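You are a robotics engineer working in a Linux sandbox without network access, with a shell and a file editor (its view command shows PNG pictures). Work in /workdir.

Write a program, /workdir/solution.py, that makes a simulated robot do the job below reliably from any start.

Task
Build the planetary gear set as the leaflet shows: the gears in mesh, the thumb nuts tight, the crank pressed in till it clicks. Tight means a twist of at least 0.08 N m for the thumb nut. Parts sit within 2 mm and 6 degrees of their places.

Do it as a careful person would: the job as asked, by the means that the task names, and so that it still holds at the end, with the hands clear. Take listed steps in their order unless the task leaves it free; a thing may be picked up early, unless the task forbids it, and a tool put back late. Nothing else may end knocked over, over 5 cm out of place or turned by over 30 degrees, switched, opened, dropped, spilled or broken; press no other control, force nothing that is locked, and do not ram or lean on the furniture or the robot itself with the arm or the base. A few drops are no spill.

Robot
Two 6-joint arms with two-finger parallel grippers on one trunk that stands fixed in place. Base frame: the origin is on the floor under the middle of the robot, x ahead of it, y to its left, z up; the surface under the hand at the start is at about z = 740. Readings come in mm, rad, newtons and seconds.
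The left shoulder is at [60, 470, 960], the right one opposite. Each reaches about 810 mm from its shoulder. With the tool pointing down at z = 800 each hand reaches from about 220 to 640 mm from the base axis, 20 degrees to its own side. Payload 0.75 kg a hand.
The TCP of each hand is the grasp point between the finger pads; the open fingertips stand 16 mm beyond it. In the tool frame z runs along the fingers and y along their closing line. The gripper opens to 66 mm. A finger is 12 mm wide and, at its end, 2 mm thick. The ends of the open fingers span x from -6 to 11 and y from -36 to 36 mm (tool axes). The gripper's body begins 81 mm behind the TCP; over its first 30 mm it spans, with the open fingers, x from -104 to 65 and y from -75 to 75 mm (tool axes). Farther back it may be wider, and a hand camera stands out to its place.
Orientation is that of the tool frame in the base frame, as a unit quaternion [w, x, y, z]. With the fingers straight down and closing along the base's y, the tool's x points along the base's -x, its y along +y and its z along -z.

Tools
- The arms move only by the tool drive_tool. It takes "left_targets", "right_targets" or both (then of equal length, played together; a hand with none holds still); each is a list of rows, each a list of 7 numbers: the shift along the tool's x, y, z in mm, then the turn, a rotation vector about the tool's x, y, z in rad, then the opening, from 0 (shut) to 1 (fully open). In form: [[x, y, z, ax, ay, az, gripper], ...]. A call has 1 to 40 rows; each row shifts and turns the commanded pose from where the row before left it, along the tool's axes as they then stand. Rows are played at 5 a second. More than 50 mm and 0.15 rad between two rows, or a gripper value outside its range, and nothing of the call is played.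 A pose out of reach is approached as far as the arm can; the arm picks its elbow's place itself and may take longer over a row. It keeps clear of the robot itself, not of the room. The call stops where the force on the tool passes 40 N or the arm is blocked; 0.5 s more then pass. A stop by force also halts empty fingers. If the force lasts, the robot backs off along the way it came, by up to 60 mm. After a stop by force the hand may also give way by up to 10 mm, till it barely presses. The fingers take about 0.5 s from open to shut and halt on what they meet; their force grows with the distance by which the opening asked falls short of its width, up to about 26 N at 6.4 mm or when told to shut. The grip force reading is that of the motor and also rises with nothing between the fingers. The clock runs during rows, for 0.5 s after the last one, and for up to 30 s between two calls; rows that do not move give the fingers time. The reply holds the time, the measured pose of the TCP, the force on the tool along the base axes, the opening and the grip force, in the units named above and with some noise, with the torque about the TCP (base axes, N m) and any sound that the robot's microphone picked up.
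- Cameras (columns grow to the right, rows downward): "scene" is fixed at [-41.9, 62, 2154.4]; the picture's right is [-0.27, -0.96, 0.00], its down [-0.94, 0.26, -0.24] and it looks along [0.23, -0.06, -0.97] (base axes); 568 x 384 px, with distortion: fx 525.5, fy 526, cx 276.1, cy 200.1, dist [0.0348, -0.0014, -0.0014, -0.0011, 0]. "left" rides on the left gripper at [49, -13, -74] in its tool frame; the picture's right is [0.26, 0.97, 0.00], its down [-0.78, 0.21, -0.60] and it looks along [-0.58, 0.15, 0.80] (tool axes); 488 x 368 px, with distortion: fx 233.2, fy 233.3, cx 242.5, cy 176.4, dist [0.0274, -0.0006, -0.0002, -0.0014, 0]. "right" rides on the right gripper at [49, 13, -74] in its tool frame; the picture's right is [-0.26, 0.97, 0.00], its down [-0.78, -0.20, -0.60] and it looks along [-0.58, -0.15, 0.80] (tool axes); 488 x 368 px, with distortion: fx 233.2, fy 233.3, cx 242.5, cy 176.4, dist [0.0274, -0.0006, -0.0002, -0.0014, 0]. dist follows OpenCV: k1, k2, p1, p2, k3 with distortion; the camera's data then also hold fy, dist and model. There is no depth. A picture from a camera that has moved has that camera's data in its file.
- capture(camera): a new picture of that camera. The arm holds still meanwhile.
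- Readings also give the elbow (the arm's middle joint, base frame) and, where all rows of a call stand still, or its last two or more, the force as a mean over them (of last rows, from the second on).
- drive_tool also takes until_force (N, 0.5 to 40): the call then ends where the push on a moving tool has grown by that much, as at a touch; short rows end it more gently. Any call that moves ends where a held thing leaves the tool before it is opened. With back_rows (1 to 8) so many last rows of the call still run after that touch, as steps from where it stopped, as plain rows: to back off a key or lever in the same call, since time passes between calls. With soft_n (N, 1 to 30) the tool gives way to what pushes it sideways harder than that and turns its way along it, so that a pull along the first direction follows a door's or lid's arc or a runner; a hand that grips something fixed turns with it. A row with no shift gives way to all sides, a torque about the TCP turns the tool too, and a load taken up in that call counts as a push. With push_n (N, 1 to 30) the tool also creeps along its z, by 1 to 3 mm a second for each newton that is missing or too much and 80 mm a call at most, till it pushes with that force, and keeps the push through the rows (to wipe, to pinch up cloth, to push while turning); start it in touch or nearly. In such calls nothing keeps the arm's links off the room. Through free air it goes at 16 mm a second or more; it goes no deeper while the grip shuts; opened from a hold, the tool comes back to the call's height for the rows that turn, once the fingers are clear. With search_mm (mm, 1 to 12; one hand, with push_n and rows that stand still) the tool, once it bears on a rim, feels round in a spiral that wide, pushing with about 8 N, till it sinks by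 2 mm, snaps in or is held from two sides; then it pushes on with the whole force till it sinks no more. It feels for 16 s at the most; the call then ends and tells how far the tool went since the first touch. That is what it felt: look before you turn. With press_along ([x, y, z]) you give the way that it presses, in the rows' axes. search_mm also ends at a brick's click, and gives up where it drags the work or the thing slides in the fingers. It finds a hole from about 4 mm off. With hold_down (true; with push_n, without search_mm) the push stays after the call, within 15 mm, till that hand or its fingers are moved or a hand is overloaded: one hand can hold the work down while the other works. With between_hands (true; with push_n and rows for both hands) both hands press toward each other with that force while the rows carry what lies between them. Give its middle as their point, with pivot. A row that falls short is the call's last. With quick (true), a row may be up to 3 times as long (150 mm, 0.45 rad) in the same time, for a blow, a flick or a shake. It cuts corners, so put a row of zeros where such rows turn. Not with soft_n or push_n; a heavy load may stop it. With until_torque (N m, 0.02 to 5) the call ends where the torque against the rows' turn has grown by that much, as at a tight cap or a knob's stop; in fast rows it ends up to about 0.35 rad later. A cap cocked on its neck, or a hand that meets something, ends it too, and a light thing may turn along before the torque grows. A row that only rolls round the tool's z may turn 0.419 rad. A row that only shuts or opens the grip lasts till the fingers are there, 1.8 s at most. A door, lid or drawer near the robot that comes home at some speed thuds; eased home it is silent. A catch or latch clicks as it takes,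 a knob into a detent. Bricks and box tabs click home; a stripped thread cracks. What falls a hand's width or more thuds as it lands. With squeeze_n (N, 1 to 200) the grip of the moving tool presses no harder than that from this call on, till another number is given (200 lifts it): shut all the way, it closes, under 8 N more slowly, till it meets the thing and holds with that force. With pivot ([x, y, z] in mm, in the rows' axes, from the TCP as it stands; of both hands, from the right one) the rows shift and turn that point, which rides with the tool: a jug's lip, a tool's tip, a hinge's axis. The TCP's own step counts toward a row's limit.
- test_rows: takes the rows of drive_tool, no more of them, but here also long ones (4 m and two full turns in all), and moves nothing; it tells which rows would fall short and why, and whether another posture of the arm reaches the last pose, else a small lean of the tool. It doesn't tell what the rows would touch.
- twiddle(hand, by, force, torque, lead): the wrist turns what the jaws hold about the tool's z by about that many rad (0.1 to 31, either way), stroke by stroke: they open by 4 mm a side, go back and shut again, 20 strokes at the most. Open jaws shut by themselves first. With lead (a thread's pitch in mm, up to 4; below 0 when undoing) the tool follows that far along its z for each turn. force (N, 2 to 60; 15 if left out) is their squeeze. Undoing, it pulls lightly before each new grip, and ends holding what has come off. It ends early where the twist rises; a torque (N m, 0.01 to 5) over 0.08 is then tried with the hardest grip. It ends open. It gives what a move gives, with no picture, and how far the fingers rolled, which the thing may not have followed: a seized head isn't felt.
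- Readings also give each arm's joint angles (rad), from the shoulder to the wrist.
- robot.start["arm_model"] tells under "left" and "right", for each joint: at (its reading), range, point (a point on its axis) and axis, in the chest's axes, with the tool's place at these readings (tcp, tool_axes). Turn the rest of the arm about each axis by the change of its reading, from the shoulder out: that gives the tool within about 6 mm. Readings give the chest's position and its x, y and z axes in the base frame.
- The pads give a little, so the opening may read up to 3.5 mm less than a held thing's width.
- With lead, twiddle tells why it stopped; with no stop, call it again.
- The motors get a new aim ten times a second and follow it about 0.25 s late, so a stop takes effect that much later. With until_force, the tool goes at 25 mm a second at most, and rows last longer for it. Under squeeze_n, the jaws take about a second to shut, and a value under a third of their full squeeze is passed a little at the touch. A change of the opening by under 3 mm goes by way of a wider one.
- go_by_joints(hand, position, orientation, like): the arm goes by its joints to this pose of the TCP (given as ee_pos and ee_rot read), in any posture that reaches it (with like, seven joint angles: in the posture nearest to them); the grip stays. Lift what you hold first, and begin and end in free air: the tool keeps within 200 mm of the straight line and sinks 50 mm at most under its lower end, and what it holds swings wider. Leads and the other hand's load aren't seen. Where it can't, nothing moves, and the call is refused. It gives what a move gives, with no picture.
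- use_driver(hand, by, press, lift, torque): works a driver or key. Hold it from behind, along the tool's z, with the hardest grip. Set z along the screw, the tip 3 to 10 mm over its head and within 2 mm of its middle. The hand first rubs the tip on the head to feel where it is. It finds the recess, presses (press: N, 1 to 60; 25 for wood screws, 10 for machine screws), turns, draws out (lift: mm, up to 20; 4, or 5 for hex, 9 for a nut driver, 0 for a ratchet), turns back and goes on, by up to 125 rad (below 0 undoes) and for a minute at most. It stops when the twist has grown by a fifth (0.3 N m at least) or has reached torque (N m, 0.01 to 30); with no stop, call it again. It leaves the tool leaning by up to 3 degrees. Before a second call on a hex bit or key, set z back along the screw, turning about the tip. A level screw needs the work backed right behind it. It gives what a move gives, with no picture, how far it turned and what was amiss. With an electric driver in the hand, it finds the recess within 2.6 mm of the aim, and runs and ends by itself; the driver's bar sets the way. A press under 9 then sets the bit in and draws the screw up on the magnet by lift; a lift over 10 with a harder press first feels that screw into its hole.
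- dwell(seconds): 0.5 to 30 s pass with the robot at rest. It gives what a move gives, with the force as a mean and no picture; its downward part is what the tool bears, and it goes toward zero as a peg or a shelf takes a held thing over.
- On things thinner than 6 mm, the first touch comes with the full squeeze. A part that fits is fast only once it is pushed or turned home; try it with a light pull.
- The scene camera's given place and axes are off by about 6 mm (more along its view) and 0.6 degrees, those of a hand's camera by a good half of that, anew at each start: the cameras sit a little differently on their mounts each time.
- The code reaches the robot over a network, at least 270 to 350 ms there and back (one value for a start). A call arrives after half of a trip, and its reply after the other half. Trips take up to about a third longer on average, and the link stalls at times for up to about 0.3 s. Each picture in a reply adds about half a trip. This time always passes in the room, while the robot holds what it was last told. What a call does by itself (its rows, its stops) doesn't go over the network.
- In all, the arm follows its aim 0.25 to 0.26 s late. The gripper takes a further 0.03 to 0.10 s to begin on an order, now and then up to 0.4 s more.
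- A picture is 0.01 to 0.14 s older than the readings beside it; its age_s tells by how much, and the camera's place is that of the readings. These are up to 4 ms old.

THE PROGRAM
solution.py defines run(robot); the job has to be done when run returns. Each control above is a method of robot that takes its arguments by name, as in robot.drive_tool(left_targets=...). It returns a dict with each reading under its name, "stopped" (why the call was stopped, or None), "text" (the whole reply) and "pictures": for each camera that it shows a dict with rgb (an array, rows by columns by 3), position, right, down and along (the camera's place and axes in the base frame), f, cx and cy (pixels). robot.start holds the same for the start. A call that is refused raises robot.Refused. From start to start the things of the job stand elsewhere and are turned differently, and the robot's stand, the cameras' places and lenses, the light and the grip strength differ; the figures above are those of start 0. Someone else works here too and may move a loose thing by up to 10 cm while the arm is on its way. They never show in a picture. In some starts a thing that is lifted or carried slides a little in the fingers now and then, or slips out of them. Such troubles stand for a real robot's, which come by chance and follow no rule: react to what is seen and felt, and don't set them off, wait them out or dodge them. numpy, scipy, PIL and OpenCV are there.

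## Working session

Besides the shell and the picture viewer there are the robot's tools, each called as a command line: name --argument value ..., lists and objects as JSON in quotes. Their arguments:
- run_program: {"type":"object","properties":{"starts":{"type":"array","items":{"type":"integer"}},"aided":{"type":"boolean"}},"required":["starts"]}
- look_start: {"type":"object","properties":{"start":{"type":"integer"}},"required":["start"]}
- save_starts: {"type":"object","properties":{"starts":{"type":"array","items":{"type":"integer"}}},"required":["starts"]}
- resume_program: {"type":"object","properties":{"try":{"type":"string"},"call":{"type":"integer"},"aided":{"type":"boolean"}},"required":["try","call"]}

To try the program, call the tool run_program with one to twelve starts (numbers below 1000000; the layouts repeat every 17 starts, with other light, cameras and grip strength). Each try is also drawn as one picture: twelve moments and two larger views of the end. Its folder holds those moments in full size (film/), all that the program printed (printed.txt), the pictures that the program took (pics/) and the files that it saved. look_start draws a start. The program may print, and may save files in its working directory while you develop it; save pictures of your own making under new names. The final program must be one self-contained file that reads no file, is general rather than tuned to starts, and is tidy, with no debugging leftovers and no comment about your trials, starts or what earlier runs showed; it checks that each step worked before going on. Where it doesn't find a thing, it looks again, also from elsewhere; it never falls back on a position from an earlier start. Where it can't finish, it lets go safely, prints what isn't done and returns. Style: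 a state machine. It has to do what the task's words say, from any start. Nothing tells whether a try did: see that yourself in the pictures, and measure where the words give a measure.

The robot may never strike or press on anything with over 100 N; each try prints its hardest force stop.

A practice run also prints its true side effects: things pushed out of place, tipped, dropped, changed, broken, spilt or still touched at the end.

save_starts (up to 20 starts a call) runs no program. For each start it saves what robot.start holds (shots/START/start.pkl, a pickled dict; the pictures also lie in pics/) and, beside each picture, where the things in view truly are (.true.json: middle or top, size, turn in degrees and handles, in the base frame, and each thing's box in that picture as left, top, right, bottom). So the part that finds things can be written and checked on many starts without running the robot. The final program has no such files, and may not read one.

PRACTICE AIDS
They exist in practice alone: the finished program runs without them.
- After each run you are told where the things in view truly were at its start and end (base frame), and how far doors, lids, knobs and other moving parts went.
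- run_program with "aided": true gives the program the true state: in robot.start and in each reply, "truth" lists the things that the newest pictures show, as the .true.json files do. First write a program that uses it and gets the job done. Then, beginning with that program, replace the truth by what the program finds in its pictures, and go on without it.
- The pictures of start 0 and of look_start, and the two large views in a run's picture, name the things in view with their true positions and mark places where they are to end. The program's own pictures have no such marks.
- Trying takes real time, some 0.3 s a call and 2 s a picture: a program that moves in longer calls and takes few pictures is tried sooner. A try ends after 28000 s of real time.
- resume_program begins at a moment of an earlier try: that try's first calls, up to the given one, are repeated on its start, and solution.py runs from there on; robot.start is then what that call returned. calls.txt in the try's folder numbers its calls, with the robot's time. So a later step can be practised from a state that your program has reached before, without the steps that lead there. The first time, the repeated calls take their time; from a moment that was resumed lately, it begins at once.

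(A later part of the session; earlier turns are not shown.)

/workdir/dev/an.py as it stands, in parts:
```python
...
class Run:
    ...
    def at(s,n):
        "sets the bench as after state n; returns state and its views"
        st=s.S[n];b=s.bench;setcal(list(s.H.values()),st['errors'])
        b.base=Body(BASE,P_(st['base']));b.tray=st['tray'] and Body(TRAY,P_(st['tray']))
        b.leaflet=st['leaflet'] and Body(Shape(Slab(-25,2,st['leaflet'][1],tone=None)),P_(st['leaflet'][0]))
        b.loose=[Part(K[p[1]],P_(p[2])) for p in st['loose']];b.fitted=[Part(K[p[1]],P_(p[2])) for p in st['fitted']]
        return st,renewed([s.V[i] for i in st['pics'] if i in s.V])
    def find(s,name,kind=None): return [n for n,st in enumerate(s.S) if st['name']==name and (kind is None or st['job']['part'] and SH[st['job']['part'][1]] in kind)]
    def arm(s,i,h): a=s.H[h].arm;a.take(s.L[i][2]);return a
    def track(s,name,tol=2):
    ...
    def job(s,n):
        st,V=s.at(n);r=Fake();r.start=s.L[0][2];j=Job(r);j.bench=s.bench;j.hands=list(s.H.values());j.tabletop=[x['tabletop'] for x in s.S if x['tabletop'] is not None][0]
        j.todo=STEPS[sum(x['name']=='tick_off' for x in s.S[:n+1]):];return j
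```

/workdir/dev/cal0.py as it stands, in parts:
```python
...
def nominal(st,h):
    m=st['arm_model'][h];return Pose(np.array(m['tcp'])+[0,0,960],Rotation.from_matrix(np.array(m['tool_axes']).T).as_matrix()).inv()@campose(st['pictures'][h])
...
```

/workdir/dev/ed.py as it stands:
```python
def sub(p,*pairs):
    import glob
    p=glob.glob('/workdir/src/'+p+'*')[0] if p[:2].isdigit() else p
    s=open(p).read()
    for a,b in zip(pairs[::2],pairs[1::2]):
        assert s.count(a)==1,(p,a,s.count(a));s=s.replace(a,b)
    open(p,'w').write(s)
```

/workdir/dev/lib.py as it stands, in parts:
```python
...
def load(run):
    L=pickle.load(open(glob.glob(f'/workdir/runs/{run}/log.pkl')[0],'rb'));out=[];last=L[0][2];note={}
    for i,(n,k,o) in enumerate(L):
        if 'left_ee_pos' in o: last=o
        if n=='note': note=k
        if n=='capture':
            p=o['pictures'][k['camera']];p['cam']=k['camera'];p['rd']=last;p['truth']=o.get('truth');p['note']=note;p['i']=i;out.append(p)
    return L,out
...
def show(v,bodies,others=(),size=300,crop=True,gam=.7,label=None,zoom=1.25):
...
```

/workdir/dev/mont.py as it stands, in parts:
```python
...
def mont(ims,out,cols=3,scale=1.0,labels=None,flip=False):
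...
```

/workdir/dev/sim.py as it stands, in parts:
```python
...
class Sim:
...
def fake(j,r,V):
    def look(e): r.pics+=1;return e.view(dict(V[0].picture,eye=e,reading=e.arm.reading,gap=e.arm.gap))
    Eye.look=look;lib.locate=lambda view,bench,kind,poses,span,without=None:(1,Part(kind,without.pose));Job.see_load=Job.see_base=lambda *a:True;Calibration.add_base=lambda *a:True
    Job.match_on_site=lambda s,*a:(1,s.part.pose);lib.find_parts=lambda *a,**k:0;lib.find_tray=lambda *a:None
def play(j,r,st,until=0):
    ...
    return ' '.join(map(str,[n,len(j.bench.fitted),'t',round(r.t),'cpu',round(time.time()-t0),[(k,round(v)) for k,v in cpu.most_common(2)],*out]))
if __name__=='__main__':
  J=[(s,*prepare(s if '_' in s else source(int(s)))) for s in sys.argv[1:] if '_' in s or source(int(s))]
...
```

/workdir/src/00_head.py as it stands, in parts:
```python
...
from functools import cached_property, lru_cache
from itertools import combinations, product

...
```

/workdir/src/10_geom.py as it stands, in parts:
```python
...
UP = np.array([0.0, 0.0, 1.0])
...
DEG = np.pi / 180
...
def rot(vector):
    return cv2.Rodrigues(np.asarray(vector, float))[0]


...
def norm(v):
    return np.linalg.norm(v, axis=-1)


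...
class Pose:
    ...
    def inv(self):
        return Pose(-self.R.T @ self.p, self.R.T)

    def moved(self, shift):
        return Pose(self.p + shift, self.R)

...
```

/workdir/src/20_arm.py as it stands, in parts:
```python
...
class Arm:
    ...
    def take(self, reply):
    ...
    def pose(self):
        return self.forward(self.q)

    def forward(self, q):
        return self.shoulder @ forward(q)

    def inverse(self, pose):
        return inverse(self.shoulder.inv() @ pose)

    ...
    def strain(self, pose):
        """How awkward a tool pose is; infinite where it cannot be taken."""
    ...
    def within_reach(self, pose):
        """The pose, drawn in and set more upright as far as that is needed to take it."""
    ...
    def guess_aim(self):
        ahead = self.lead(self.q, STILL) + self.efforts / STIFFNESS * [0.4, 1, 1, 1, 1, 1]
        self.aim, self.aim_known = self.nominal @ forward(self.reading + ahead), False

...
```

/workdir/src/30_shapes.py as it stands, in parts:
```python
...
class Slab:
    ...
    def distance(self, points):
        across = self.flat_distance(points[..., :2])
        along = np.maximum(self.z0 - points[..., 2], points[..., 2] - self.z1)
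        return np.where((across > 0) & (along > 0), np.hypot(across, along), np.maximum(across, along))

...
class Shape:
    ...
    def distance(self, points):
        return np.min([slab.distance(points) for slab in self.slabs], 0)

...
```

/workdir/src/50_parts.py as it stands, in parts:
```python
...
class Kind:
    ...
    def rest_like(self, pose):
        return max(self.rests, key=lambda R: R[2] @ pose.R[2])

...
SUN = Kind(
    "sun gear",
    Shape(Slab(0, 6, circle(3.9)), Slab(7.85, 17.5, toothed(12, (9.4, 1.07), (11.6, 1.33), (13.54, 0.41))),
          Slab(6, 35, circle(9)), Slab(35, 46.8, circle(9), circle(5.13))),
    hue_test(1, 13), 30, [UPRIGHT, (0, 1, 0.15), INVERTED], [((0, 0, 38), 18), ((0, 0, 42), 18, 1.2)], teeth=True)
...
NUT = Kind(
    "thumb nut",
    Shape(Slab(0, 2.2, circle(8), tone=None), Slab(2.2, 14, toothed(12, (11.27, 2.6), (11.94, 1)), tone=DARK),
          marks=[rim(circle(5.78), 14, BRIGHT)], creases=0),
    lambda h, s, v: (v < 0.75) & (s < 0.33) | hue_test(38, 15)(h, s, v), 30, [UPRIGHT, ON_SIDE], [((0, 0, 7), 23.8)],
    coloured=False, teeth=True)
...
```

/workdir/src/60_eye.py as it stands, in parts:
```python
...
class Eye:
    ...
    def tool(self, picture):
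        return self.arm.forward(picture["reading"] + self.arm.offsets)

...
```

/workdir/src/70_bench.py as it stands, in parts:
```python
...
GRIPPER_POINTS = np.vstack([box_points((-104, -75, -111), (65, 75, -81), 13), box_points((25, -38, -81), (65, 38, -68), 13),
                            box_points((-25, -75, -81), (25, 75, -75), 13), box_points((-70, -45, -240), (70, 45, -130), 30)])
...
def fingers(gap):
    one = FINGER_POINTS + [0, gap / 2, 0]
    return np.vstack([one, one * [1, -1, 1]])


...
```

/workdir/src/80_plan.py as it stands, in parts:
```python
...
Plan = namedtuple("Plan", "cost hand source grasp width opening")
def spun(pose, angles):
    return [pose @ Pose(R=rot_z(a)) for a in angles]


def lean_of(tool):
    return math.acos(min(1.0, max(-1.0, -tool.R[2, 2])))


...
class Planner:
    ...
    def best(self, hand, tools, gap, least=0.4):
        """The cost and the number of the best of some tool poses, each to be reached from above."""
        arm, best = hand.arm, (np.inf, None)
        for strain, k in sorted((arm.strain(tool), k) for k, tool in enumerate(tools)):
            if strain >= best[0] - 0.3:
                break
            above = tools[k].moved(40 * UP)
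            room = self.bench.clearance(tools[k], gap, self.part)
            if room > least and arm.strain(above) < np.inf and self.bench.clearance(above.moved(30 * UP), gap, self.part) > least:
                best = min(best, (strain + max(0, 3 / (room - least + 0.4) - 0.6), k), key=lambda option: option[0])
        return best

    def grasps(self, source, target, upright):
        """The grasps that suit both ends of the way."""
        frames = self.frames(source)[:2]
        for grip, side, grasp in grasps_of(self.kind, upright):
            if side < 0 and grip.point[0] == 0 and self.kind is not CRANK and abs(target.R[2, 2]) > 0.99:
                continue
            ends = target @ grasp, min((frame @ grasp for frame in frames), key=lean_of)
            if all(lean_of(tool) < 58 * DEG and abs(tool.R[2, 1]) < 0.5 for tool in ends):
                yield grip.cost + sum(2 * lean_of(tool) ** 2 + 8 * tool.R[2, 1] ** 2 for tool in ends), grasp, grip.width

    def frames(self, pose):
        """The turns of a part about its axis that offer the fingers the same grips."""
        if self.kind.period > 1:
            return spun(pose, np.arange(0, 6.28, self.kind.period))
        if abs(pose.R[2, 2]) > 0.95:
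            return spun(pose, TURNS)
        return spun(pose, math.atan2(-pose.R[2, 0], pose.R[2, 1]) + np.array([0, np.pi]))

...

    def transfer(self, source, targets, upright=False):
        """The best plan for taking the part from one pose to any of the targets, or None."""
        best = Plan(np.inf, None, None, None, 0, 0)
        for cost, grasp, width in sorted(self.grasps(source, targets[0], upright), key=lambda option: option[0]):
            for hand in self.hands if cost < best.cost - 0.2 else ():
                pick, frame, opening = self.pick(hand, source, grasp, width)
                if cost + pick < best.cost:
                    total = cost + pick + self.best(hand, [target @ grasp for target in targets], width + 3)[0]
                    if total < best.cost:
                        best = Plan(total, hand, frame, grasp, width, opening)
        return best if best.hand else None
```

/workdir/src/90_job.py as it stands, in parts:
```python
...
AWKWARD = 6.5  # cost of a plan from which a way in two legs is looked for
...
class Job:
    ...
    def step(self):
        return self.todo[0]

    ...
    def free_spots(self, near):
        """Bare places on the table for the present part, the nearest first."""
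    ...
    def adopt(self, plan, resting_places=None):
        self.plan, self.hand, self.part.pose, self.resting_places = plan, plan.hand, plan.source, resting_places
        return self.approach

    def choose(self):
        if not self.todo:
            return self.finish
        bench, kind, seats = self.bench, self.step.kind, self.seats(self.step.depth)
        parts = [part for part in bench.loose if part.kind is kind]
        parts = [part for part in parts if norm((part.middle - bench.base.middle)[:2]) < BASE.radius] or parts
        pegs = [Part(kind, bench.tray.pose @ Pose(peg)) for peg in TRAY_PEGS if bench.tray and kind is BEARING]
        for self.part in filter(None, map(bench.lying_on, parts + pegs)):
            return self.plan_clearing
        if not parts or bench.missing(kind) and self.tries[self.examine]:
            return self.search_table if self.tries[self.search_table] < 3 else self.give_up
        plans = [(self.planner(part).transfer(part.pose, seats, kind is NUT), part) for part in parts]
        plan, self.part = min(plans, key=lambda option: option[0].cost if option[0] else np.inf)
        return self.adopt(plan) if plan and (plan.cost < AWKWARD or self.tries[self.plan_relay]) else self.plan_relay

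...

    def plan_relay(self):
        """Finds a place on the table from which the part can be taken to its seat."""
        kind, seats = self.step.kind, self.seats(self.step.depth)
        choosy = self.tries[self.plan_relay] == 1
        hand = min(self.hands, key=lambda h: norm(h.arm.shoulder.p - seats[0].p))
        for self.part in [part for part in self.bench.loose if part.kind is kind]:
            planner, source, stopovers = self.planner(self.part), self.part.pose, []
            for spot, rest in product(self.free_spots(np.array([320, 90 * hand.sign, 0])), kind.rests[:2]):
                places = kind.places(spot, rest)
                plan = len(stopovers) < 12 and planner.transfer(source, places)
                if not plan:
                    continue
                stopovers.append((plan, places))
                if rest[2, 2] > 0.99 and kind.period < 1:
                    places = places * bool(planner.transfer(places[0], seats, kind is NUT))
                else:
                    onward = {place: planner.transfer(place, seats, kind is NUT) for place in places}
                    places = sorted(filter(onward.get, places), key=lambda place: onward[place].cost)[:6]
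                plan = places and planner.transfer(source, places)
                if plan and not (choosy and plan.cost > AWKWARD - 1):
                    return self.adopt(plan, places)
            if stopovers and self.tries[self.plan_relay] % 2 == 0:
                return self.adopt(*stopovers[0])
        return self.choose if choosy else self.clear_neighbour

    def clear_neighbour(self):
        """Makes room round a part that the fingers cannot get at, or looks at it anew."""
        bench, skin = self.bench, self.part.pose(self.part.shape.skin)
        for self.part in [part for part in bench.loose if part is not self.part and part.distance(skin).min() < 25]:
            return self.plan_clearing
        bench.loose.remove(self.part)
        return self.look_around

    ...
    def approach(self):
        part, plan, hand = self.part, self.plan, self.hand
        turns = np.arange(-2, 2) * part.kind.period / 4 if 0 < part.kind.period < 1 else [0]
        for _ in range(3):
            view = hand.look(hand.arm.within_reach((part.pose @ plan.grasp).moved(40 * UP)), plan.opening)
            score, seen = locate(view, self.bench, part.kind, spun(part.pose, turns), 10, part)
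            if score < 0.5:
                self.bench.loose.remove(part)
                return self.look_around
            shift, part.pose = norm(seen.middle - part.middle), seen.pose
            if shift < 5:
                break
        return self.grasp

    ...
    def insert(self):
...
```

View /workdir/v/a.png

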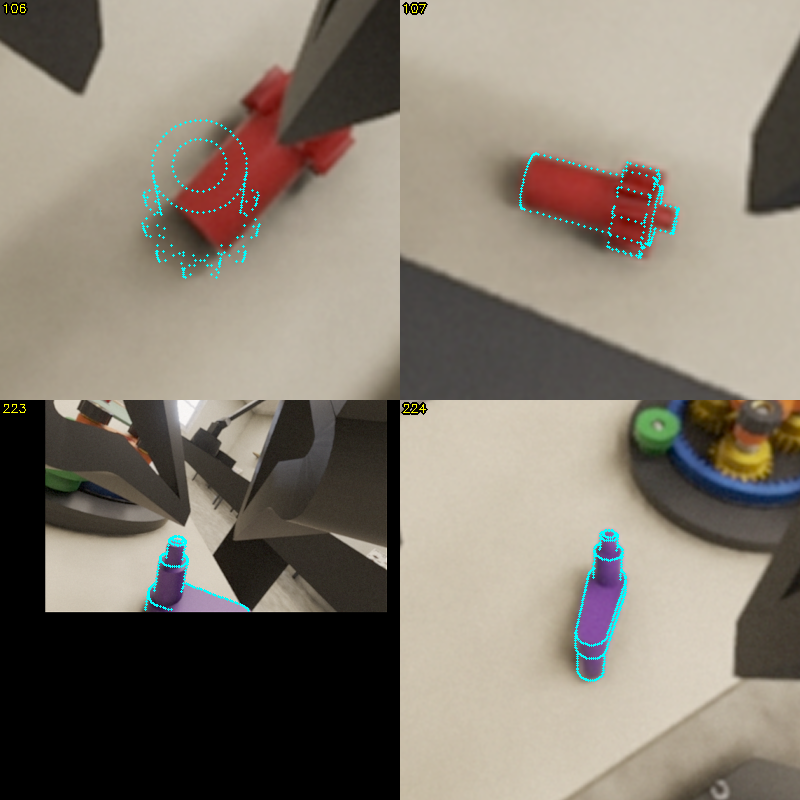

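```bash
cd /workdir && export OMP_NUM_THREADS=1; python dev/brief.py 017_start34:60-73; cat > /tmp/c.py <<'E'
import sys; sys.path.insert(0,'dev')
from an import *
R=Run('017_start34');ims=[]
for n in range(61,73):
    st,V=R.at(n);c=[p for p in R.bench.loose if p.kind is SUN][0]
    for i in sorted(st['calls']+st['pics']):
        o=R.L[i][2];t=[x['centre'] for x in o.get('truth') or () if 'sun' in x['name']]
        if 'left_ee_pos' in o:
            a=R.arm(i,'left');print(n,st['name'],R.L[i][0],a.pose.p.round(),a.pose.R[:,0].round(1),a.pose.R[:,2].round(1),'d %.0f %.0f'%(c.distance(a.pose(fingers(a.gap))).min(),c.distance(a.pose(GRIPPER_POINTS)).min()),t,o['text'][o['text'].find('heard'):][:40] if 'heard' in o['text'] else '')
        else: print(n,'pic',t)
    for v in V: ims.append(show(v,[c],size=330,crop=False,label=str(n)))
mont(ims,'v/a.png',3)
E
python /tmp/c.py
```

```text
017_start34 
60:choose(rol l 0s) 61:approach(6s loc0.89) 62:grasp(12s) 63:carry(7s) 64:sight(0s load0.83 b0.85) 65:insert(16s peck1 rock0 h-0.3) 66:release(2s) 67:inspect(3s b0.84 site0.93@0.1) 68:tick_off(0s) 
69:choose(rol l 0s) 70:approach(6s loc0.77) 71:grasp(6s) 72:carry(6s) 73:sight(0s load0.67 b0.80)
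61 approach drive_tool [302. 408. 809.] [-0.9  0.3  0.2] [-0.2  0.1 -1. ] d 150 143 [[242.0, 227.0, 763.0]] 
61 pic [[242.0, 227.0, 763.0]]
62 grasp drive_tool [301. 407. 770.] [-0.9  0.3  0.2] [-0.2  0.1 -1. ] d 138 119 [[242.0, 227.0, 763.0]] 
62 grasp drive_tool [300. 408. 769.] [-0.9  0.3  0.2] [-0.2  0.1 -1. ] d 138 119 [[242.0, 227.0, 763.0]] 
62 grasp drive_tool [299. 408. 768.] [-0.9  0.3  0.2] [-0.2  0.1 -1. ] d 138 118 [[242.0, 227.0, 763.0]] 
62 grasp drive_tool [299. 409. 769.] [-0.9  0.3  0.3] [-0.2  0.1 -1. ] d 139 118 [[242.0, 227.0, 763.0]] 
62 grasp drive_tool [298. 409. 769.] [-0.9  0.3  0.3] [-0.2  0.1 -1. ] d 145 118 [[242.0, 227.0, 763.0]] 
63 carry drive_tool [429.  -3. 815.] [-0.2 -0.9  0.3] [-0.1 -0.2 -1. ] d 240 179 [[242.0, 227.0, 763.0]] 
64 pic [[242.0, 227.0, 763.0]]
65 insert drive_tool [431.  -2. 808.] [-0.2 -0.9  0.3] [-0.1 -0.3 -1. ] d 239 177 [[242.0, 227.0, 763.0]] 
65 insert drive_tool [431.  -2. 810.] [-0.2 -0.9  0.3] [-0.1 -0.3 -1. ] d 239 178 [[242.0, 227.0, 763.0]] 
65 insert drive_tool [433.  -2. 810.] [-0.2 -0.9  0.3] [-0.1 -0.3 -1. ] d 240 179 [[242.0, 227.0, 763.0]] 
65 insert drive_tool [432.  -1. 810.] [-0.2 -0.9  0.3] [-0.1 -0.3 -1. ] d 239 179 [[242.0, 227.0, 763.0]] 
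65 insert drive_tool [432.  -0. 803.] [-0.2 -0.9  0.3] [-0.1 -0.3 -1. ] d 237 175 [[242.0, 227.0, 763.0]] 
65 insert drive_tool [433.  -1. 799.] [-0.2 -0.9  0.3] [-0.1 -0.3 -1. ] d 237 174 [[242.0, 227.0, 763.0]] 
65 insert drive_tool [432.  -0. 794.] [-0.2 -0.9  0.3] [-0.1 -0.3 -1. ] d 235 171 [[242.0, 227.0, 763.0]] 
65 insert drive_tool [432.  -1. 791.] [-0.2 -0.9  0.3] [-0.1 -0.3 -1. ] d 234 170 [[242.0, 227.0, 763.0]] 
65 insert drive_tool [432.  -1. 787.] [-0.2 -0.9  0.3] [-0.1 -0.3 -1. ] d 234 169 [[242.0, 227.0, 763.0]] 
66 release drive_tool [433.  -1. 789.] [-0.2 -0.9  0.3] [-0.1 -0.3 -1. ] d 233 170 [[242.0, 227.0, 763.0]] 
67 inspect drive_tool [433.  -0. 852.] [-0.2 -0.9  0.3] [-0.1 -0.3 -1. ] d 251 199 [[242.0, 227.0, 763.0]] 
67 pic [[242.0, 227.0, 763.0]]
70 approach drive_tool [238. 305. 810.] [-0.8  0.5  0.2] [-0.1  0.1 -1. ] d 49 93 [[243.0, 204.0, 753.0]] 
70 pic [[243.0, 204.0, 753.0]]
71 grasp drive_tool [234. 307. 769.] [-0.8  0.5  0.2] [-0.1  0.1 -1. ] d 25 52 [[243.0, 204.0, 753.0]] 
71 grasp drive_tool [234. 307. 769.] [-0.8  0.5  0.2] [-0.1  0.1 -1. ] d 29 52 [[243.0, 204.0, 753.0]] 
72 carry drive_tool [433. 102. 819.] [-0.7  0.7  0.2] [-0.1  0.1 -1. ] d 203 193 [[243.0, 204.0, 753.0]] 
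```

View /workdir/v/a.png

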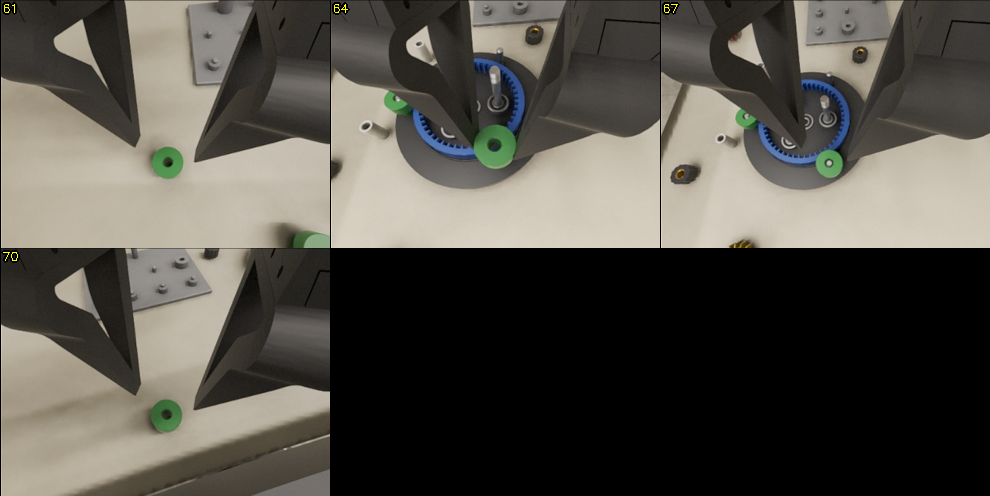

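```bash
cd /workdir && export OMP_NUM_THREADS=1; cat >> dev/an.py <<'E'
    def path(s,i):
        "true poses that the rows of call i aim at (backwards from where it ended)"
        n,k,o=s.L[i];h='left' if 'left_targets' in k else 'right';a=s.arm(i,h);T=a.nominal@forward(a.reading);out=[]
        for r in k[h+'_targets'][::-1]:
            out.append((a.forward(inverse(a.nominal.inv()@T)+a.offsets),r[6]*66));T=T@Pose(r[:3],rot(r[3:6])).inv()
        return out[::-1]
E
cat > /tmp/c.py <<'E'
import sys; sys.path.insert(0,'dev')
from an import *
R=Run('017_start34');st,V=R.at(70);c=[p for p in R.bench.loose if p.kind is SUN][0];print(c.middle)
for T,g in R.path(st['calls'][0]): print(T.p.round(),'%.0f %.0f'%(c.distance(T(fingers(g))).min(),c.distance(T(GRIPPER_POINTS)).min()),end='; ')
print(R.L[st['calls'][0]][2]['text'][:200])
for r in '017_start32','017_start34':
    R=Run(r)
    for k in 'sleeve','roller','planet','nut','spider': R.track(k,3)
E
python /tmp/c.py
```

```text
[247.71 227.62 763.41]
[440.  -2. 865.] 256 208; [440.   1. 866.] 255 209; [438.   6. 864.] 250 208; [436.  14. 862.] 243 208; [430.  30. 859.] 230 209; [422.  47. 855.] 216 206; [413.  65. 851.] 201 194; [403.  84. 847.] 182 180; [392. 103. 843.] 160 164; [380. 124. 839.] 138 151; [366. 145. 836.] 117 139; [351. 167. 832.] 96 126; [335. 189. 828.] 78 116; [318. 211. 824.] 56 112; [299. 234. 821.] 38 107; [280. 258. 817.] 20 101; [259. 281. 814.] 28 98; [246. 297. 811.] 40 94; [240. 303. 811.] 47 93; [238. 305. 810.] 49 93; time: 586.5
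left_ee_pos: [231.7, 301.3, 812.0]
left_ee_rot: [-0.093, 0.252, 0.963, -0.003]
left_ft_force: [4.9, -4.4, -2.3]
left_ft_torque: [0.05, 0.09, 0.15]
left_finger_gap: 38.6
left_grip_force: 0.
sleeve [467. 184. 759.]#-1-13 [360. 135. 753.]#-1-119 [290. 330. 753.]#-1-138 [496. 190. 759.]#16-128 [406.  -2. 835.]#120-121 [406.  -3. 826.]#122-122 [405.  -4. 822.]#122-122 [405.  -3. 818.]#122-122 [405.  -4. 778.]#122-161 [354. -12. 835.]#129-130 [355. -12. 826.]#131-131 [354. -12. 820.]#131-131 [354. -12. 814.]#131-131 [354. -12. 778.]#131-161 [386. -49. 831.]#139-140 [387. -52. 826.]#141-141 [387. -52. 822.]#141-141 [387. -52. 818.]#141-141 [387. -52. 813.]#141-141 [387. -52. 808.]#141-141 [387. -52. 804.]#141-141 [387. -52. 799.]#141-141 [387. -52. 795.]#141-141 [387. -52. 790.]#141-141 [387. -52. 787.]#141-141 [387. -52. 783.]#141-141 [387. -52. 778.]#141-161 [387. -55. 778.]#161-207 [405.  -8. 778.]#161-207 [354. -15. 778.]#161-192
roller [514. 382. 750.]#-1-53 [218. 307. 750.]#-1-71 [601. 185. 750.]#-1-62 [370.  40. 800.]#54-55 [371.  42. 793.]#56-56 [371.  41. 788.]#56-56 [371.  42. 783.]#56-56 [371.  42. 778.]#56-56 [371.  42. 773.]#56-56 [371.  42. 770.]#56-161 [329. -66. 799.]#63-64 [330. -65. 792.]#65-65 [332. -64. 794.]#65-65 [332. -65. 788.]#65-65 [332. -66. 784.]#65-65 [332. -65. 778.]#65-65 [332. -65. 774.]#65-65 [332. -65. 770.]#65-207 [445. -44. 801.]#72-73 [442. -44. 791.]#74-74 [444. -45. 793.]#74-74 [443. -45. 788.]#74-74 [443. -45. 785.]#74-74 [443. -45. 781.]#74-74 [443. -45. 777.]#74-74 [444. -45. 773.]#74-74 [444. -45. 770.]#74-161 [443. -49. 770.]#161-161 [373.  39. 770.]#161-207 [442. -52. 770.]#161-207 [329. -67. 770.]#161-185
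planet [ 229. -321.  751.]#-1-98 [ 350. -365.  751.]#-1-89 [ 472. -312.  751.]#0-80 [407.  -4. 828.]#81-82 [406.  -5. 783.]#83-83 [406.  -3. 786.]#83-83 [405.  -4. 779.]#83-83 [406.  -3. 775.]#83-83 [405.  -4. 770.]#83-161 [355. -14. 828.]#90-91 [355. -13. 784.]#92-92 [354. -14. 778.]#92-92 [354. -12. 774.]#92-92 [354. -12. 770.]#92-161 [388. -52. 829.]#99-100 [388. -53. 784.]#101-101 [387. -52. 778.]#101-101 [387. -53. 773.]#101-101 [387. -53. 770.]#101-161 [386. -56. 770.]#161-207 [406.  -7. 770.]#161-207 [354. -15. 770.]#161-207
nut [230.  26. 747.]#0-99 [ 255. -124.  747.]#1-99 [386. -57. 807.]#192-207 [354. -16. 807.]#197-204
spider [ 344. -155.  744.]#-1-139 [383. -34. 795.]#192-207
sleeve [568. 167. 753.]#-1-140 [321. 135. 753.]#-1-140 [288.  22. 753.]#-1-140
roller [226. 308. 750.]#-1-71 [290. 408. 750.]#-1-62 [439. 443. 750.]#-1-53 [325.  45. 801.]#54-55 [323.  44. 791.]#56-56 [324.  42. 793.]#56-56 [325.  44. 788.]#56-56 [325.  44. 784.]#56-56 [325.  44. 779.]#56-56 [325.  44. 773.]#56-56 [325.  44. 770.]#56-140 [421. -15. 798.]#63-64 [422. -14. 791.]#65-65 [423. -13. 785.]#65-65 [423. -13. 782.]#65-65 [423. -13. 777.]#65-65 [423. -13. 773.]#65-65 [423. -13. 770.]#65-140 [424. 101. 800.]#72-73 [420. 100. 791.]#74-74 [423.  99. 793.]#74-74 [424. 100. 789.]#74-74 [424. 100. 784.]#74-74 [424. 101. 777.]#74-74 [424. 100. 772.]#74-140
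planet [ 614. -241.  751.]#-1-80 [ 326. -108.  751.]#-1-89 [ 373. -341.  751.]#-1-98 [376.  69. 825.]#81-82 [376.  69. 782.]#83-83 [377.  72. 785.]#83-83 [375.  69. 777.]#83-83 [376.  70. 770.]#83-140 [375.  17. 823.]#90-91 [377.  18. 783.]#92-92 [376.  18. 780.]#92-92 [377.  20. 776.]#92-92 [376.  18. 770.]#92-140 [418.  43. 826.]#99-100 [421.  41. 783.]#101-101 [421.  44. 785.]#101-101 [419.  41. 778.]#101-101 [420.  43. 771.]#101-140
nut
spider
```

```bash
cd /workdir && export OMP_NUM_THREADS=1; cat > /tmp/e.py <<'E'
import sys,re; sys.path.insert(0,'dev')
from ed import sub
sub('80','''        return spun(pose, math.atan2(-pose.R[2, 0], pose.R[2, 1]) + np.array([0, np.pi]))''',
'''        level = math.atan2(-pose.R[2, 0], pose.R[2, 1])
        return spun(pose, [level + tilt * DEG + flip for tilt in (0, -12, 12, -24, 24) for flip in (0, np.pi)])''',
'''        for strain, k in sorted((arm.strain(tool), k) for k, tool in enumerate(tools)):''',
'''        for strain, k in sorted((arm.strain(tool) + 8 * tool.R[2, 1] ** 2, k) for k, tool in enumerate(tools)):''',
'''sum(2 * lean_of(tool) ** 2 + 8 * tool.R[2, 1] ** 2 for tool in ends)''','''sum(2 * lean_of(tool) ** 2 for tool in ends)''')
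s=open('src/90_job.py').read()
a=s.index('    def plan_relay');b=s.index('    def clear_neighbour')
s=s[:a]+'''    def stopover(self, spots, rests, goals, limit):
        """A plan within a limit of cost, and its places on the table, from which the part can go on to one of the goals."""
        part, kind, planner = self.part, self.part.kind, self.planner(self.part)
        groups = (kind.places(spot, rest) for spot in spots for rest in rests)
        for places in islice((places for places in groups if planner.transfer(part.pose, places, limit)), 8):
            if goals and places[0].R[2, 2] > 0.99 and kind.period < 1:
                places *= bool(planner.transfer(places[0], goals, limit, kind is NUT))
            elif goals:
                onward = {place: planner.transfer(place, goals, limit, kind is NUT) for place in places}
                places = sorted(filter(onward.get, places), key=lambda place: onward[place].cost)[:6]
            plan = places and planner.transfer(part.pose, places, limit)
            if plan:
                return plan, places

    def plan_relay(self):
        """Finds a way to the seat by a place on the table, if that is easier than the direct one."""
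        kind, seats, direct = self.step.kind, self.seats(self.step.depth), self.plan
        hand = min(self.hands, key=lambda h: norm(h.arm.shoulder.p - seats[0].p))
        limits = AWKWARD, direct.cost - 1 if direct else np.inf
        for limit, self.part in product(limits, [part for part in self.bench.loose if part.kind is kind]):
            spots, own = list(self.free_spots(np.array([320, 90 * hand.sign, 0]))), kind.rest_like(self.part.pose)
            inverted = own[2, 2] < -0.5
            rests = [rest for rest in kind.rests[:2] if rest is own or inverted or kind is not SUN]
            ways = [(rests, seats)]
            if inverted and self.tries[self.plan_relay] < 3:
                ways.append(([own], [place for spot in spots[:3] for place in kind.places(spot, kind.rests[1])]))
            if limit == np.inf:
                ways.append((rests + [own], None))
            for way in filter(None, (self.stopover(spots, rests, goals, limit) for rests, goals in ways)):
                return self.adopt(*way)
        return self.choose if direct else self.clear_neighbour

'''+s[b:]
open('src/90_job.py','w').write(s)
sub('90','''        plans = [(self.planner(part).transfer(part.pose, seats, kind is NUT), part) for part in parts]
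        plan, self.part = min(plans, key=lambda option: option[0].cost if option[0] else np.inf)
        return self.adopt(plan) if plan and (plan.cost < AWKWARD or self.tries[self.plan_relay]) else self.plan_relay''',
'''        plans = [(self.planner(part).transfer(part.pose, seats, upright=kind is NUT), part) for part in parts]
        self.plan, self.part = min(plans, key=lambda option: option[0].cost if option[0] else np.inf)
        if self.plan and (self.plan.cost < AWKWARD or self.tries[self.plan_relay]):
            return self.adopt(self.plan)
        return self.plan_relay''',
'''            view = hand.look(hand.arm.within_reach((part.pose @ plan.grasp).moved(40 * UP)), plan.opening)''',
'''            tool = part.pose @ plan.grasp
            view = hand.look(hand.arm.within_reach(tool.moved(25 * UP - 18 * tool.R[:, 2])), plan.opening)''')
sub('80','''    def transfer(self, source, targets, upright=False):''','''    def transfer(self, source, targets, limit=np.inf, upright=False):''',
'''        best = Plan(np.inf, None''','''        best = Plan(limit, None''')
sub('00','combinations, product','combinations, islice, product')
E
python /tmp/e.py; cat > /tmp/c.py <<'E'
import sys; sys.path.insert(0,'dev')
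from sim import *
def cont(run,n):
    R=Run(run);j=R.job(n);r=Sim(R.L[0][2]);j.robot=r;r.arms={h.side:h.arm for h in j.hands};r.job=j;j.hand=j.hands[0]
    for h in j.hands: h.arm.robot=r;h.arm.take(R.L[[i for s in R.S[:n+1] for i in s['calls']][-1]][2]);h.arm.guess_aim()
    return j,r,list(R.V.values())[:1]
J=[cont('017_start34',107),cont('017_start33',224)]
for j,r,V in J: fake(j,r,V);print(play(j,r,j.choose,len(j.todo)-1))
E
python /tmp/c.py; python - <<'E'
s=open('/tmp/c.py').read();a=s.index('def cont');b=s.index('J=[')
t=open('/workdir/dev/sim.py').read().replace("if __name__=='__main__':",s[a:b]+"if __name__=='__main__':");open('/workdir/dev/sim.py','w').write(t)
E
```

```text
tick_off 12 t 49 cpu 40 [('plan_relay', 38), ('carry', 1)] su:l12> su:l49(8)
finish 20 t 95 cpu 75 [('plan_relay', 72), ('carry', 1)] cr:l5> cr:l54(8)> cr:l35(4)
```

```bash
cd /workdir && export OMP_NUM_THREADS=1; cat dev/t_one.py; python dev/brief.py 017_start18:46-49 017_start28:145-150 017_start28:163-168 017_start29:199-203 017_start32:10-11 017_start32:131-134 017_start33:79-83 017_start33:106-107 017_start37:117-120 017_start37:144-148
```

```text
"details of insertions: run:state ..."
import sys; sys.path.insert(0,'dev')
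from t_nut import *
ims=[]
for a in sys.argv[1:]:
    run,n=a.split(':');n=int(n);R=Run(run);st,_=R.at(n);hold=P_(st['hold']);T=P_(st['job']['target']);h=st['job']['hand'];k=K[st['job']['part'][1]];print(a,k.name,h,'lean %.0f'%(lean_of(T@hold.inv())/DEG))
    for i in st['calls']:
        d=difference(R.arm(i,h).pose@hold,T);o=R.L[i][2];r=len(R.L[i][1].get(h+'_targets',[]))
        if r>1 or len(R.L[i+1][1].get(h+'_targets',[]))>1: print('  ',r,d[:3],d[3:]/DEG,o[h+'_finger_gap'],extra(o)[:80])
    for m in n-1,n+1,n+2:
        s2,V=R.at(m)
        for v in V[:1]:
            b=Body(k.shape,v.tool@hold if m<n+2 else T);ims.append(show(v,[b],size=400,zoom=2,label=a))
            tb=np.array([t['centre'] for t in v.picture['truth'] if 'base' in t['name']][0])-[0,0,35]
            c=[(np.array(t['centre'])-tb-(b.middle-R.bench.base.pose.p),t['tilt']) for t in v.picture['truth'] if t['name']==k.name]
            if c: print('   true-est',s2['name'],*min(c,key=lambda x:norm(x[0])))
mont(ims,'v/a.png',3)
017_start18 46:sight(0s load0.56 b0.75) 47:insert(57s peck3 rock7 h1.5) 48:release(2s) 49:inspect(3s b0.90 site0.94@-0.8)
017_start28 145:sight(0s load0.92 b0.62) 146:insert(22s peck1 rock2 h7.6) 147:release(2s) 148:inspect(2s b0.68) 149:examine(4s b0.73 site0.92@0.5) 150:tick_off(0s)
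017_start28 163:grasp(9s) 164:carry(4s) 165:sight(0s load0.84 b0.75) 166:carry(4s) 167:sight(0s load0.80 b0.76) 168:insert(27s peck1 rock0 h0.2)
017_start29 199:approach(12s loc0.84) 200:grasp(23s) 201:approach(3s loc0.85) 202:grasp(25s) 203:carry(9s)
017_start32 10:sight(0s load0.88 b0.80) 11:insert(80s peck3 rock8 h-0.8)
017_start32 131:insert(13s peck1 rock0 h-0.6) 132:release(2s) 133:inspect(3s b0.73 site0.47@-0.1) 134:examine(4s b0.71 site0.92@-0.0)
017_start33 79:sight(0s load0.73 b0.82) 80:insert(21s peck1 rock2 h13.0) 81:release(2s) 82:inspect(3s b0.62) 83:examine(4s b0.61 site0.85@11.2)
017_start33 106:sight(0s load0.68 b0.88) 107:insert(59s peck3 rock5 h0.3)
017_start37 117:insert(18s peck1 rock0 h-0.9) 118:release(2s) 119:inspect(3s b0.66 site0.47@0.2) 120:examine(5s b0.68 site0.77@0.2)
017_start37 144:sight(0s load0.93 b0.62) 145:insert(24s peck1 rock2 h7.5) 146:release(2s) 147:inspect(3s b0.65) 148:examine(4s b0.68 site0.91@0.6)
```

```bash
cd /workdir && export OMP_NUM_THREADS=1; python dev/t_one.py 017_start32:11 017_start33:80 017_start28:146 2>&1 | cut -c1-110
```

```text
017_start32:11 ball bearing left lean 5
   7 [-0.8  0.7 52. ] [ 0.2  0.1 -0.1] 20.4 
   1 [  0.1   0.3  54.9] [ 0. -0. -0.] 20.4 
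   3 [-0.1  0.6 51.9] [ 0.1 -0.1 -0.1] 20.4 
   3 [ 0.4 -0.2 51.9] [-0.2 -0.3 -0.1] 20.4 
   14 [ 1.1 -0.7 52.1] [-0.1 -0.2 -0.3] 20.4 
   5 [ 1.  -0.5 52.1] [-0.5 -0.5 -0.1] 20.4 
   14 [  1.    0.1  51.9] [ 0.1 -0.1  0.1] 20.4 
   7 [  0.9   0.1  54.1] [ 0.3  0.1  0.1] 20.4 
   3 [ 0.9 -0.  51.9] [ 0.2  0.   0.1] 20.4 
   14 [ 1.8 -0.7 51.9] [-0.  -0.1 -0. ] 20.4 
   3 [ 1.9 -0.7 51.9] [-0.1 -0.1 -0. ] 20.4 
   14 [ 1.4 -0.2 51.8] [ 0.2  0.  -0.2] 20.4 
   3 [ 1.8 -0.8 51.8] [ 0.1 -0.1 -0.2] 20.4 
   14 [ 2.1 -1.2 51.9] [-0.1 -0.3 -0.3] 20.4 
   7 [-2.3  0.8 52.4] [ 0.5  0.2 -0.2] 20.4 
   1 [-1.  -0.3 55.7] [ 0.  -0.2 -0.2] 20.4 
   3 [-0.8  0.  51.8] [ 0.1 -0.3 -0.2] 20.4 
   3 [-0.8 -0.7 51.7] [-0.1 -0.3 -0.3] 20.4 
   14 [ 0.  -1.4 51.9] [-0.3 -0.4 -0.2] 20.4 
   7 [-0.  -1.5 51.9] [-0.7 -0.5 -0.2] 20.4 
   14 [-2.1  2.4 46.8] [ 0.6  0.4 -0.2] 20.4 
   5 [-1.6  1.9 42.1] [ 0.9  0.6 -0.1] 20.4 
   5 [-1.5  1.8 37.2] [ 1.1  0.7 -0.1] 20.4 
   5 [-1.3  1.9 32.6] [ 1.4  1.  -0.1] 20.4 
   5 [-1.   1.3 27.7] [ 1.6  1.1 -0.1] 20.4 
   5 [-0.6  0.8 23.1] [ 1.8  1.2 -0.1] 20.4 
   3 [-0.9  0.9 17.3] [ 2.   1.2 -0.1] 20.4 
   3 [-0.7  0.9 13.9] [ 2.2  1.3 -0.1] 20.4 
   3 [-0.4  0.8 12.1] [ 2.2  1.2 -0.1] 20.4 
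   14 [-1.9  2.4 -0.9] [ 0.8  0.4  0. ] 20.4 
   true-est sight [ 1.3 -0.6 -0.9] 1
   true-est inspect [-1.4  2.3 -1.4] 0
017_start33:80 guide roller left lean 2
   7 [ 0.1 -1.5 22.8] [-0.2 -0.2 -0.3] 25.2 
   1 [ 0.3 -0.1 22.4] [-0.1 -0.1 -0.1] 25.2 
   3 [ 0.5 -0.2 18.1] [-0.1 -0.1 -0.1] 25.2 
   3 [  0.5   0.1  14.2] [-0.1 -0.2 -0.1] 25.2 
   3 [  0.6   0.1  13.1] [-0.1 -0.2 -0.1] 25.2 
   14 [  0.6   0.2  13.1] [ 0.1  0.1 -0.1] 25.2 
   3 [  0.7   0.1  13. ] [ 0.1  0.1  0.1] 25.2 
   14 [  0.6   0.3  13. ] [ 0.1  0.1 -0.1] 25.2 
   true-est sight [ 0.8 -0.1  0.1] 0
   true-est inspect [  1.    0.9  12.3] 10
017_start28:146 spider plate right lean 16
   7 [-2.6  0.1 20.4] [-0.3  0.1  0.3] 55.7 
   1 [-0.2 -0.2 22.2] [-0.4  0.1  0.2] 55.7 
   3 [-0.9  0.1 16.9] [-0.3  0.3  0.1] 55.7 
   3 [-0.3 -0.  12.6] [-0.3  0.4  0.2] 55.7 
   3 [-0.6 -0.2  8.2] [-0.2  0.4  0.1] 55.7 
   3 [-0.4  0.3  8. ] [-0.1  0.4  0. ] 56.0 
   14 [-0.7  0.2  8.1] [-0.1  0.1  0.1] 55.7 
   3 [-0.6  0.4  7.9] [-0.   0.1  0. ] 55.7 
   14 [-1.1  0.4  7.6] [-0.1  0.1 -0.1] 55.7 
```

View /workdir/v/a.png

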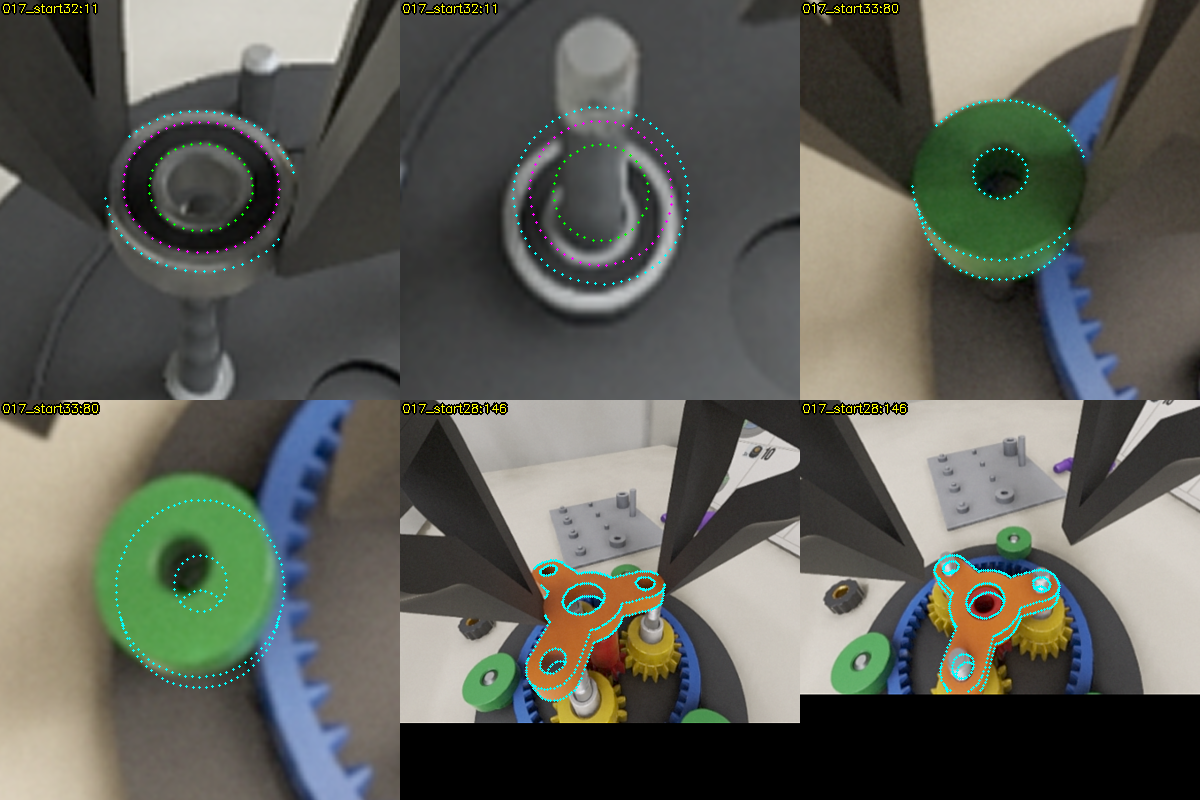

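```bash
cd /workdir && export OMP_NUM_THREADS=1; python dev/t_one.py 017_start18:47 017_start33:71 017_start25:47 2>&1 | cut -c1-110
```

```text
017_start18:47 ring gear right lean 5
   9 [-0.4 -0.4  4.1] [-0.1 -0.   0.1] 8.5 
   1 [-0.1 -0.1  4.6] [-0.  -0.1  0.1] 8.5 
   3 [-0.2 -0.3  1.8] [ 0.1 -0.3  0. ] 8.5 
   14 [ 1.   0.9  1.6] [-0.  -0.2 -0. ] 8.5 
   3 [ 1.1  0.9  1.6] [ 0.1 -0.2 -0.1] 8.5 
   14 [ 1.2  1.1  1.7] [-0.  -0.2 -0.1] 8.7 
   3 [ 0.8  0.6  1.6] [-0.  -0.3 -0.1] 8.7 
   14 [ 1.5  1.2  2. ] [ 0.3 -0.4  0. ] 8.7 
   7 [ 0.3 -0.3  4.5] [ 0.1  0.1 -0.1] 8.7 
   1 [ 1.4 -0.1  4.3] [ 0.   0.1 -0. ] 8.7 
   3 [ 1.9 -0.1  1.9] [ 0.3 -0.   0.2] 8.7 
   14 [ 1.8  1.   1.7] [-0.1 -0.1 -0.1] 8.7 
   3 [ 1.5  0.9  1.9] [ 0.2 -0.2  0.2] 8.7 
   14 [ 2.1  1.3  1.9] [-0.  -0.1 -0.3] 8.7 
   3 [ 2.1  1.2  1.7] [ 0.  -0.2 -0.2] 8.7 
   14 [ 2.6  1.5  2.2] [ 0.3 -0.4 -0.2] 8.7 
   7 [-1.8 -1.4  3.4] [-0.1  0.2 -0.1] 8.7 
   1 [-0.7 -0.1  5.4] [ 0.1 -0.   0.1] 8.7 
   3 [-0.1  0.3  2.3] [ 0.2 -0.3  0.1] 8.7 
   3 [ 0.   0.4  1.9] [ 0.3 -0.3  0.1] 8.7 
   14 [-0.2  0.3  1.7] [-0.1  0.   0. ] 8.7 
   3 [-0.2  0.2  1.5] [-0.2  0.1  0. ] 8.7 
   true-est sight [-0.3 -0.1  1. ] 0
   true-est inspect [-1.2 -0.  -0.7] 0
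017_start33:71 ring gear right lean 15
   7 [ 1.8 -1.4  4.2] [-0.1  0.  -0.1] 8.2 
   1 [ 0.6 -0.3  5. ] [ 0.   0.1  0.1] 8.2 
   3 [ 0.6 -0.7  2. ] [ 0.1 -0.2  0.2] 8.2 
   3 [ 0.9  0.2  1.7] [ 0.2 -0.1  0. ] 8.2 
   14 [ 1.6  1.3  2. ] [ 0.2 -0.3 -0.2] 8.2 
   5 [ 1.7  1.2  2.1] [ 0.5 -0.5 -0.4] 8.2 
   14 [ 1.9  0.9  0.6] [ 0.  -0.3 -0.2] 8.2 
   true-est sight [-1.3  0.3  0.1] 0
   true-est inspect [ 1.9 -1.9  1.4] 2
017_start25:47 ring gear right lean 3
   9 [ 0.1 -0.6  5.6] [-0.   0.   0.1] 8.2 
   1 [ 0.3 -0.4  3.7] [-0.3  0.1  0.1] 8.2 
   3 [ 0.2  0.2  2.1] [ 0.  -0.   0.1] 8.2 
   14 [ 0.6  0.3  2.1] [ 0.1 -0.  -0.3] 8.2 
   3 [ 0.6  0.3  2.1] [ 0.1 -0.  -0.2] 8.2 
   14 [ 0.7  0.3  2.2] [ 0.1 -0.1 -0.3] 8.2 
   3 [ 0.9  0.5  2.1] [ 0.1 -0.1 -0.3] 8.2 
   14 [-0.9  1.1  1.4] [ 0.1 -0.  -0.2] 8.2 
   true-est sight [-0.1 -0.2  1.4] 0
   true-est inspect [-0.2 -1.1  1.5] 2
```

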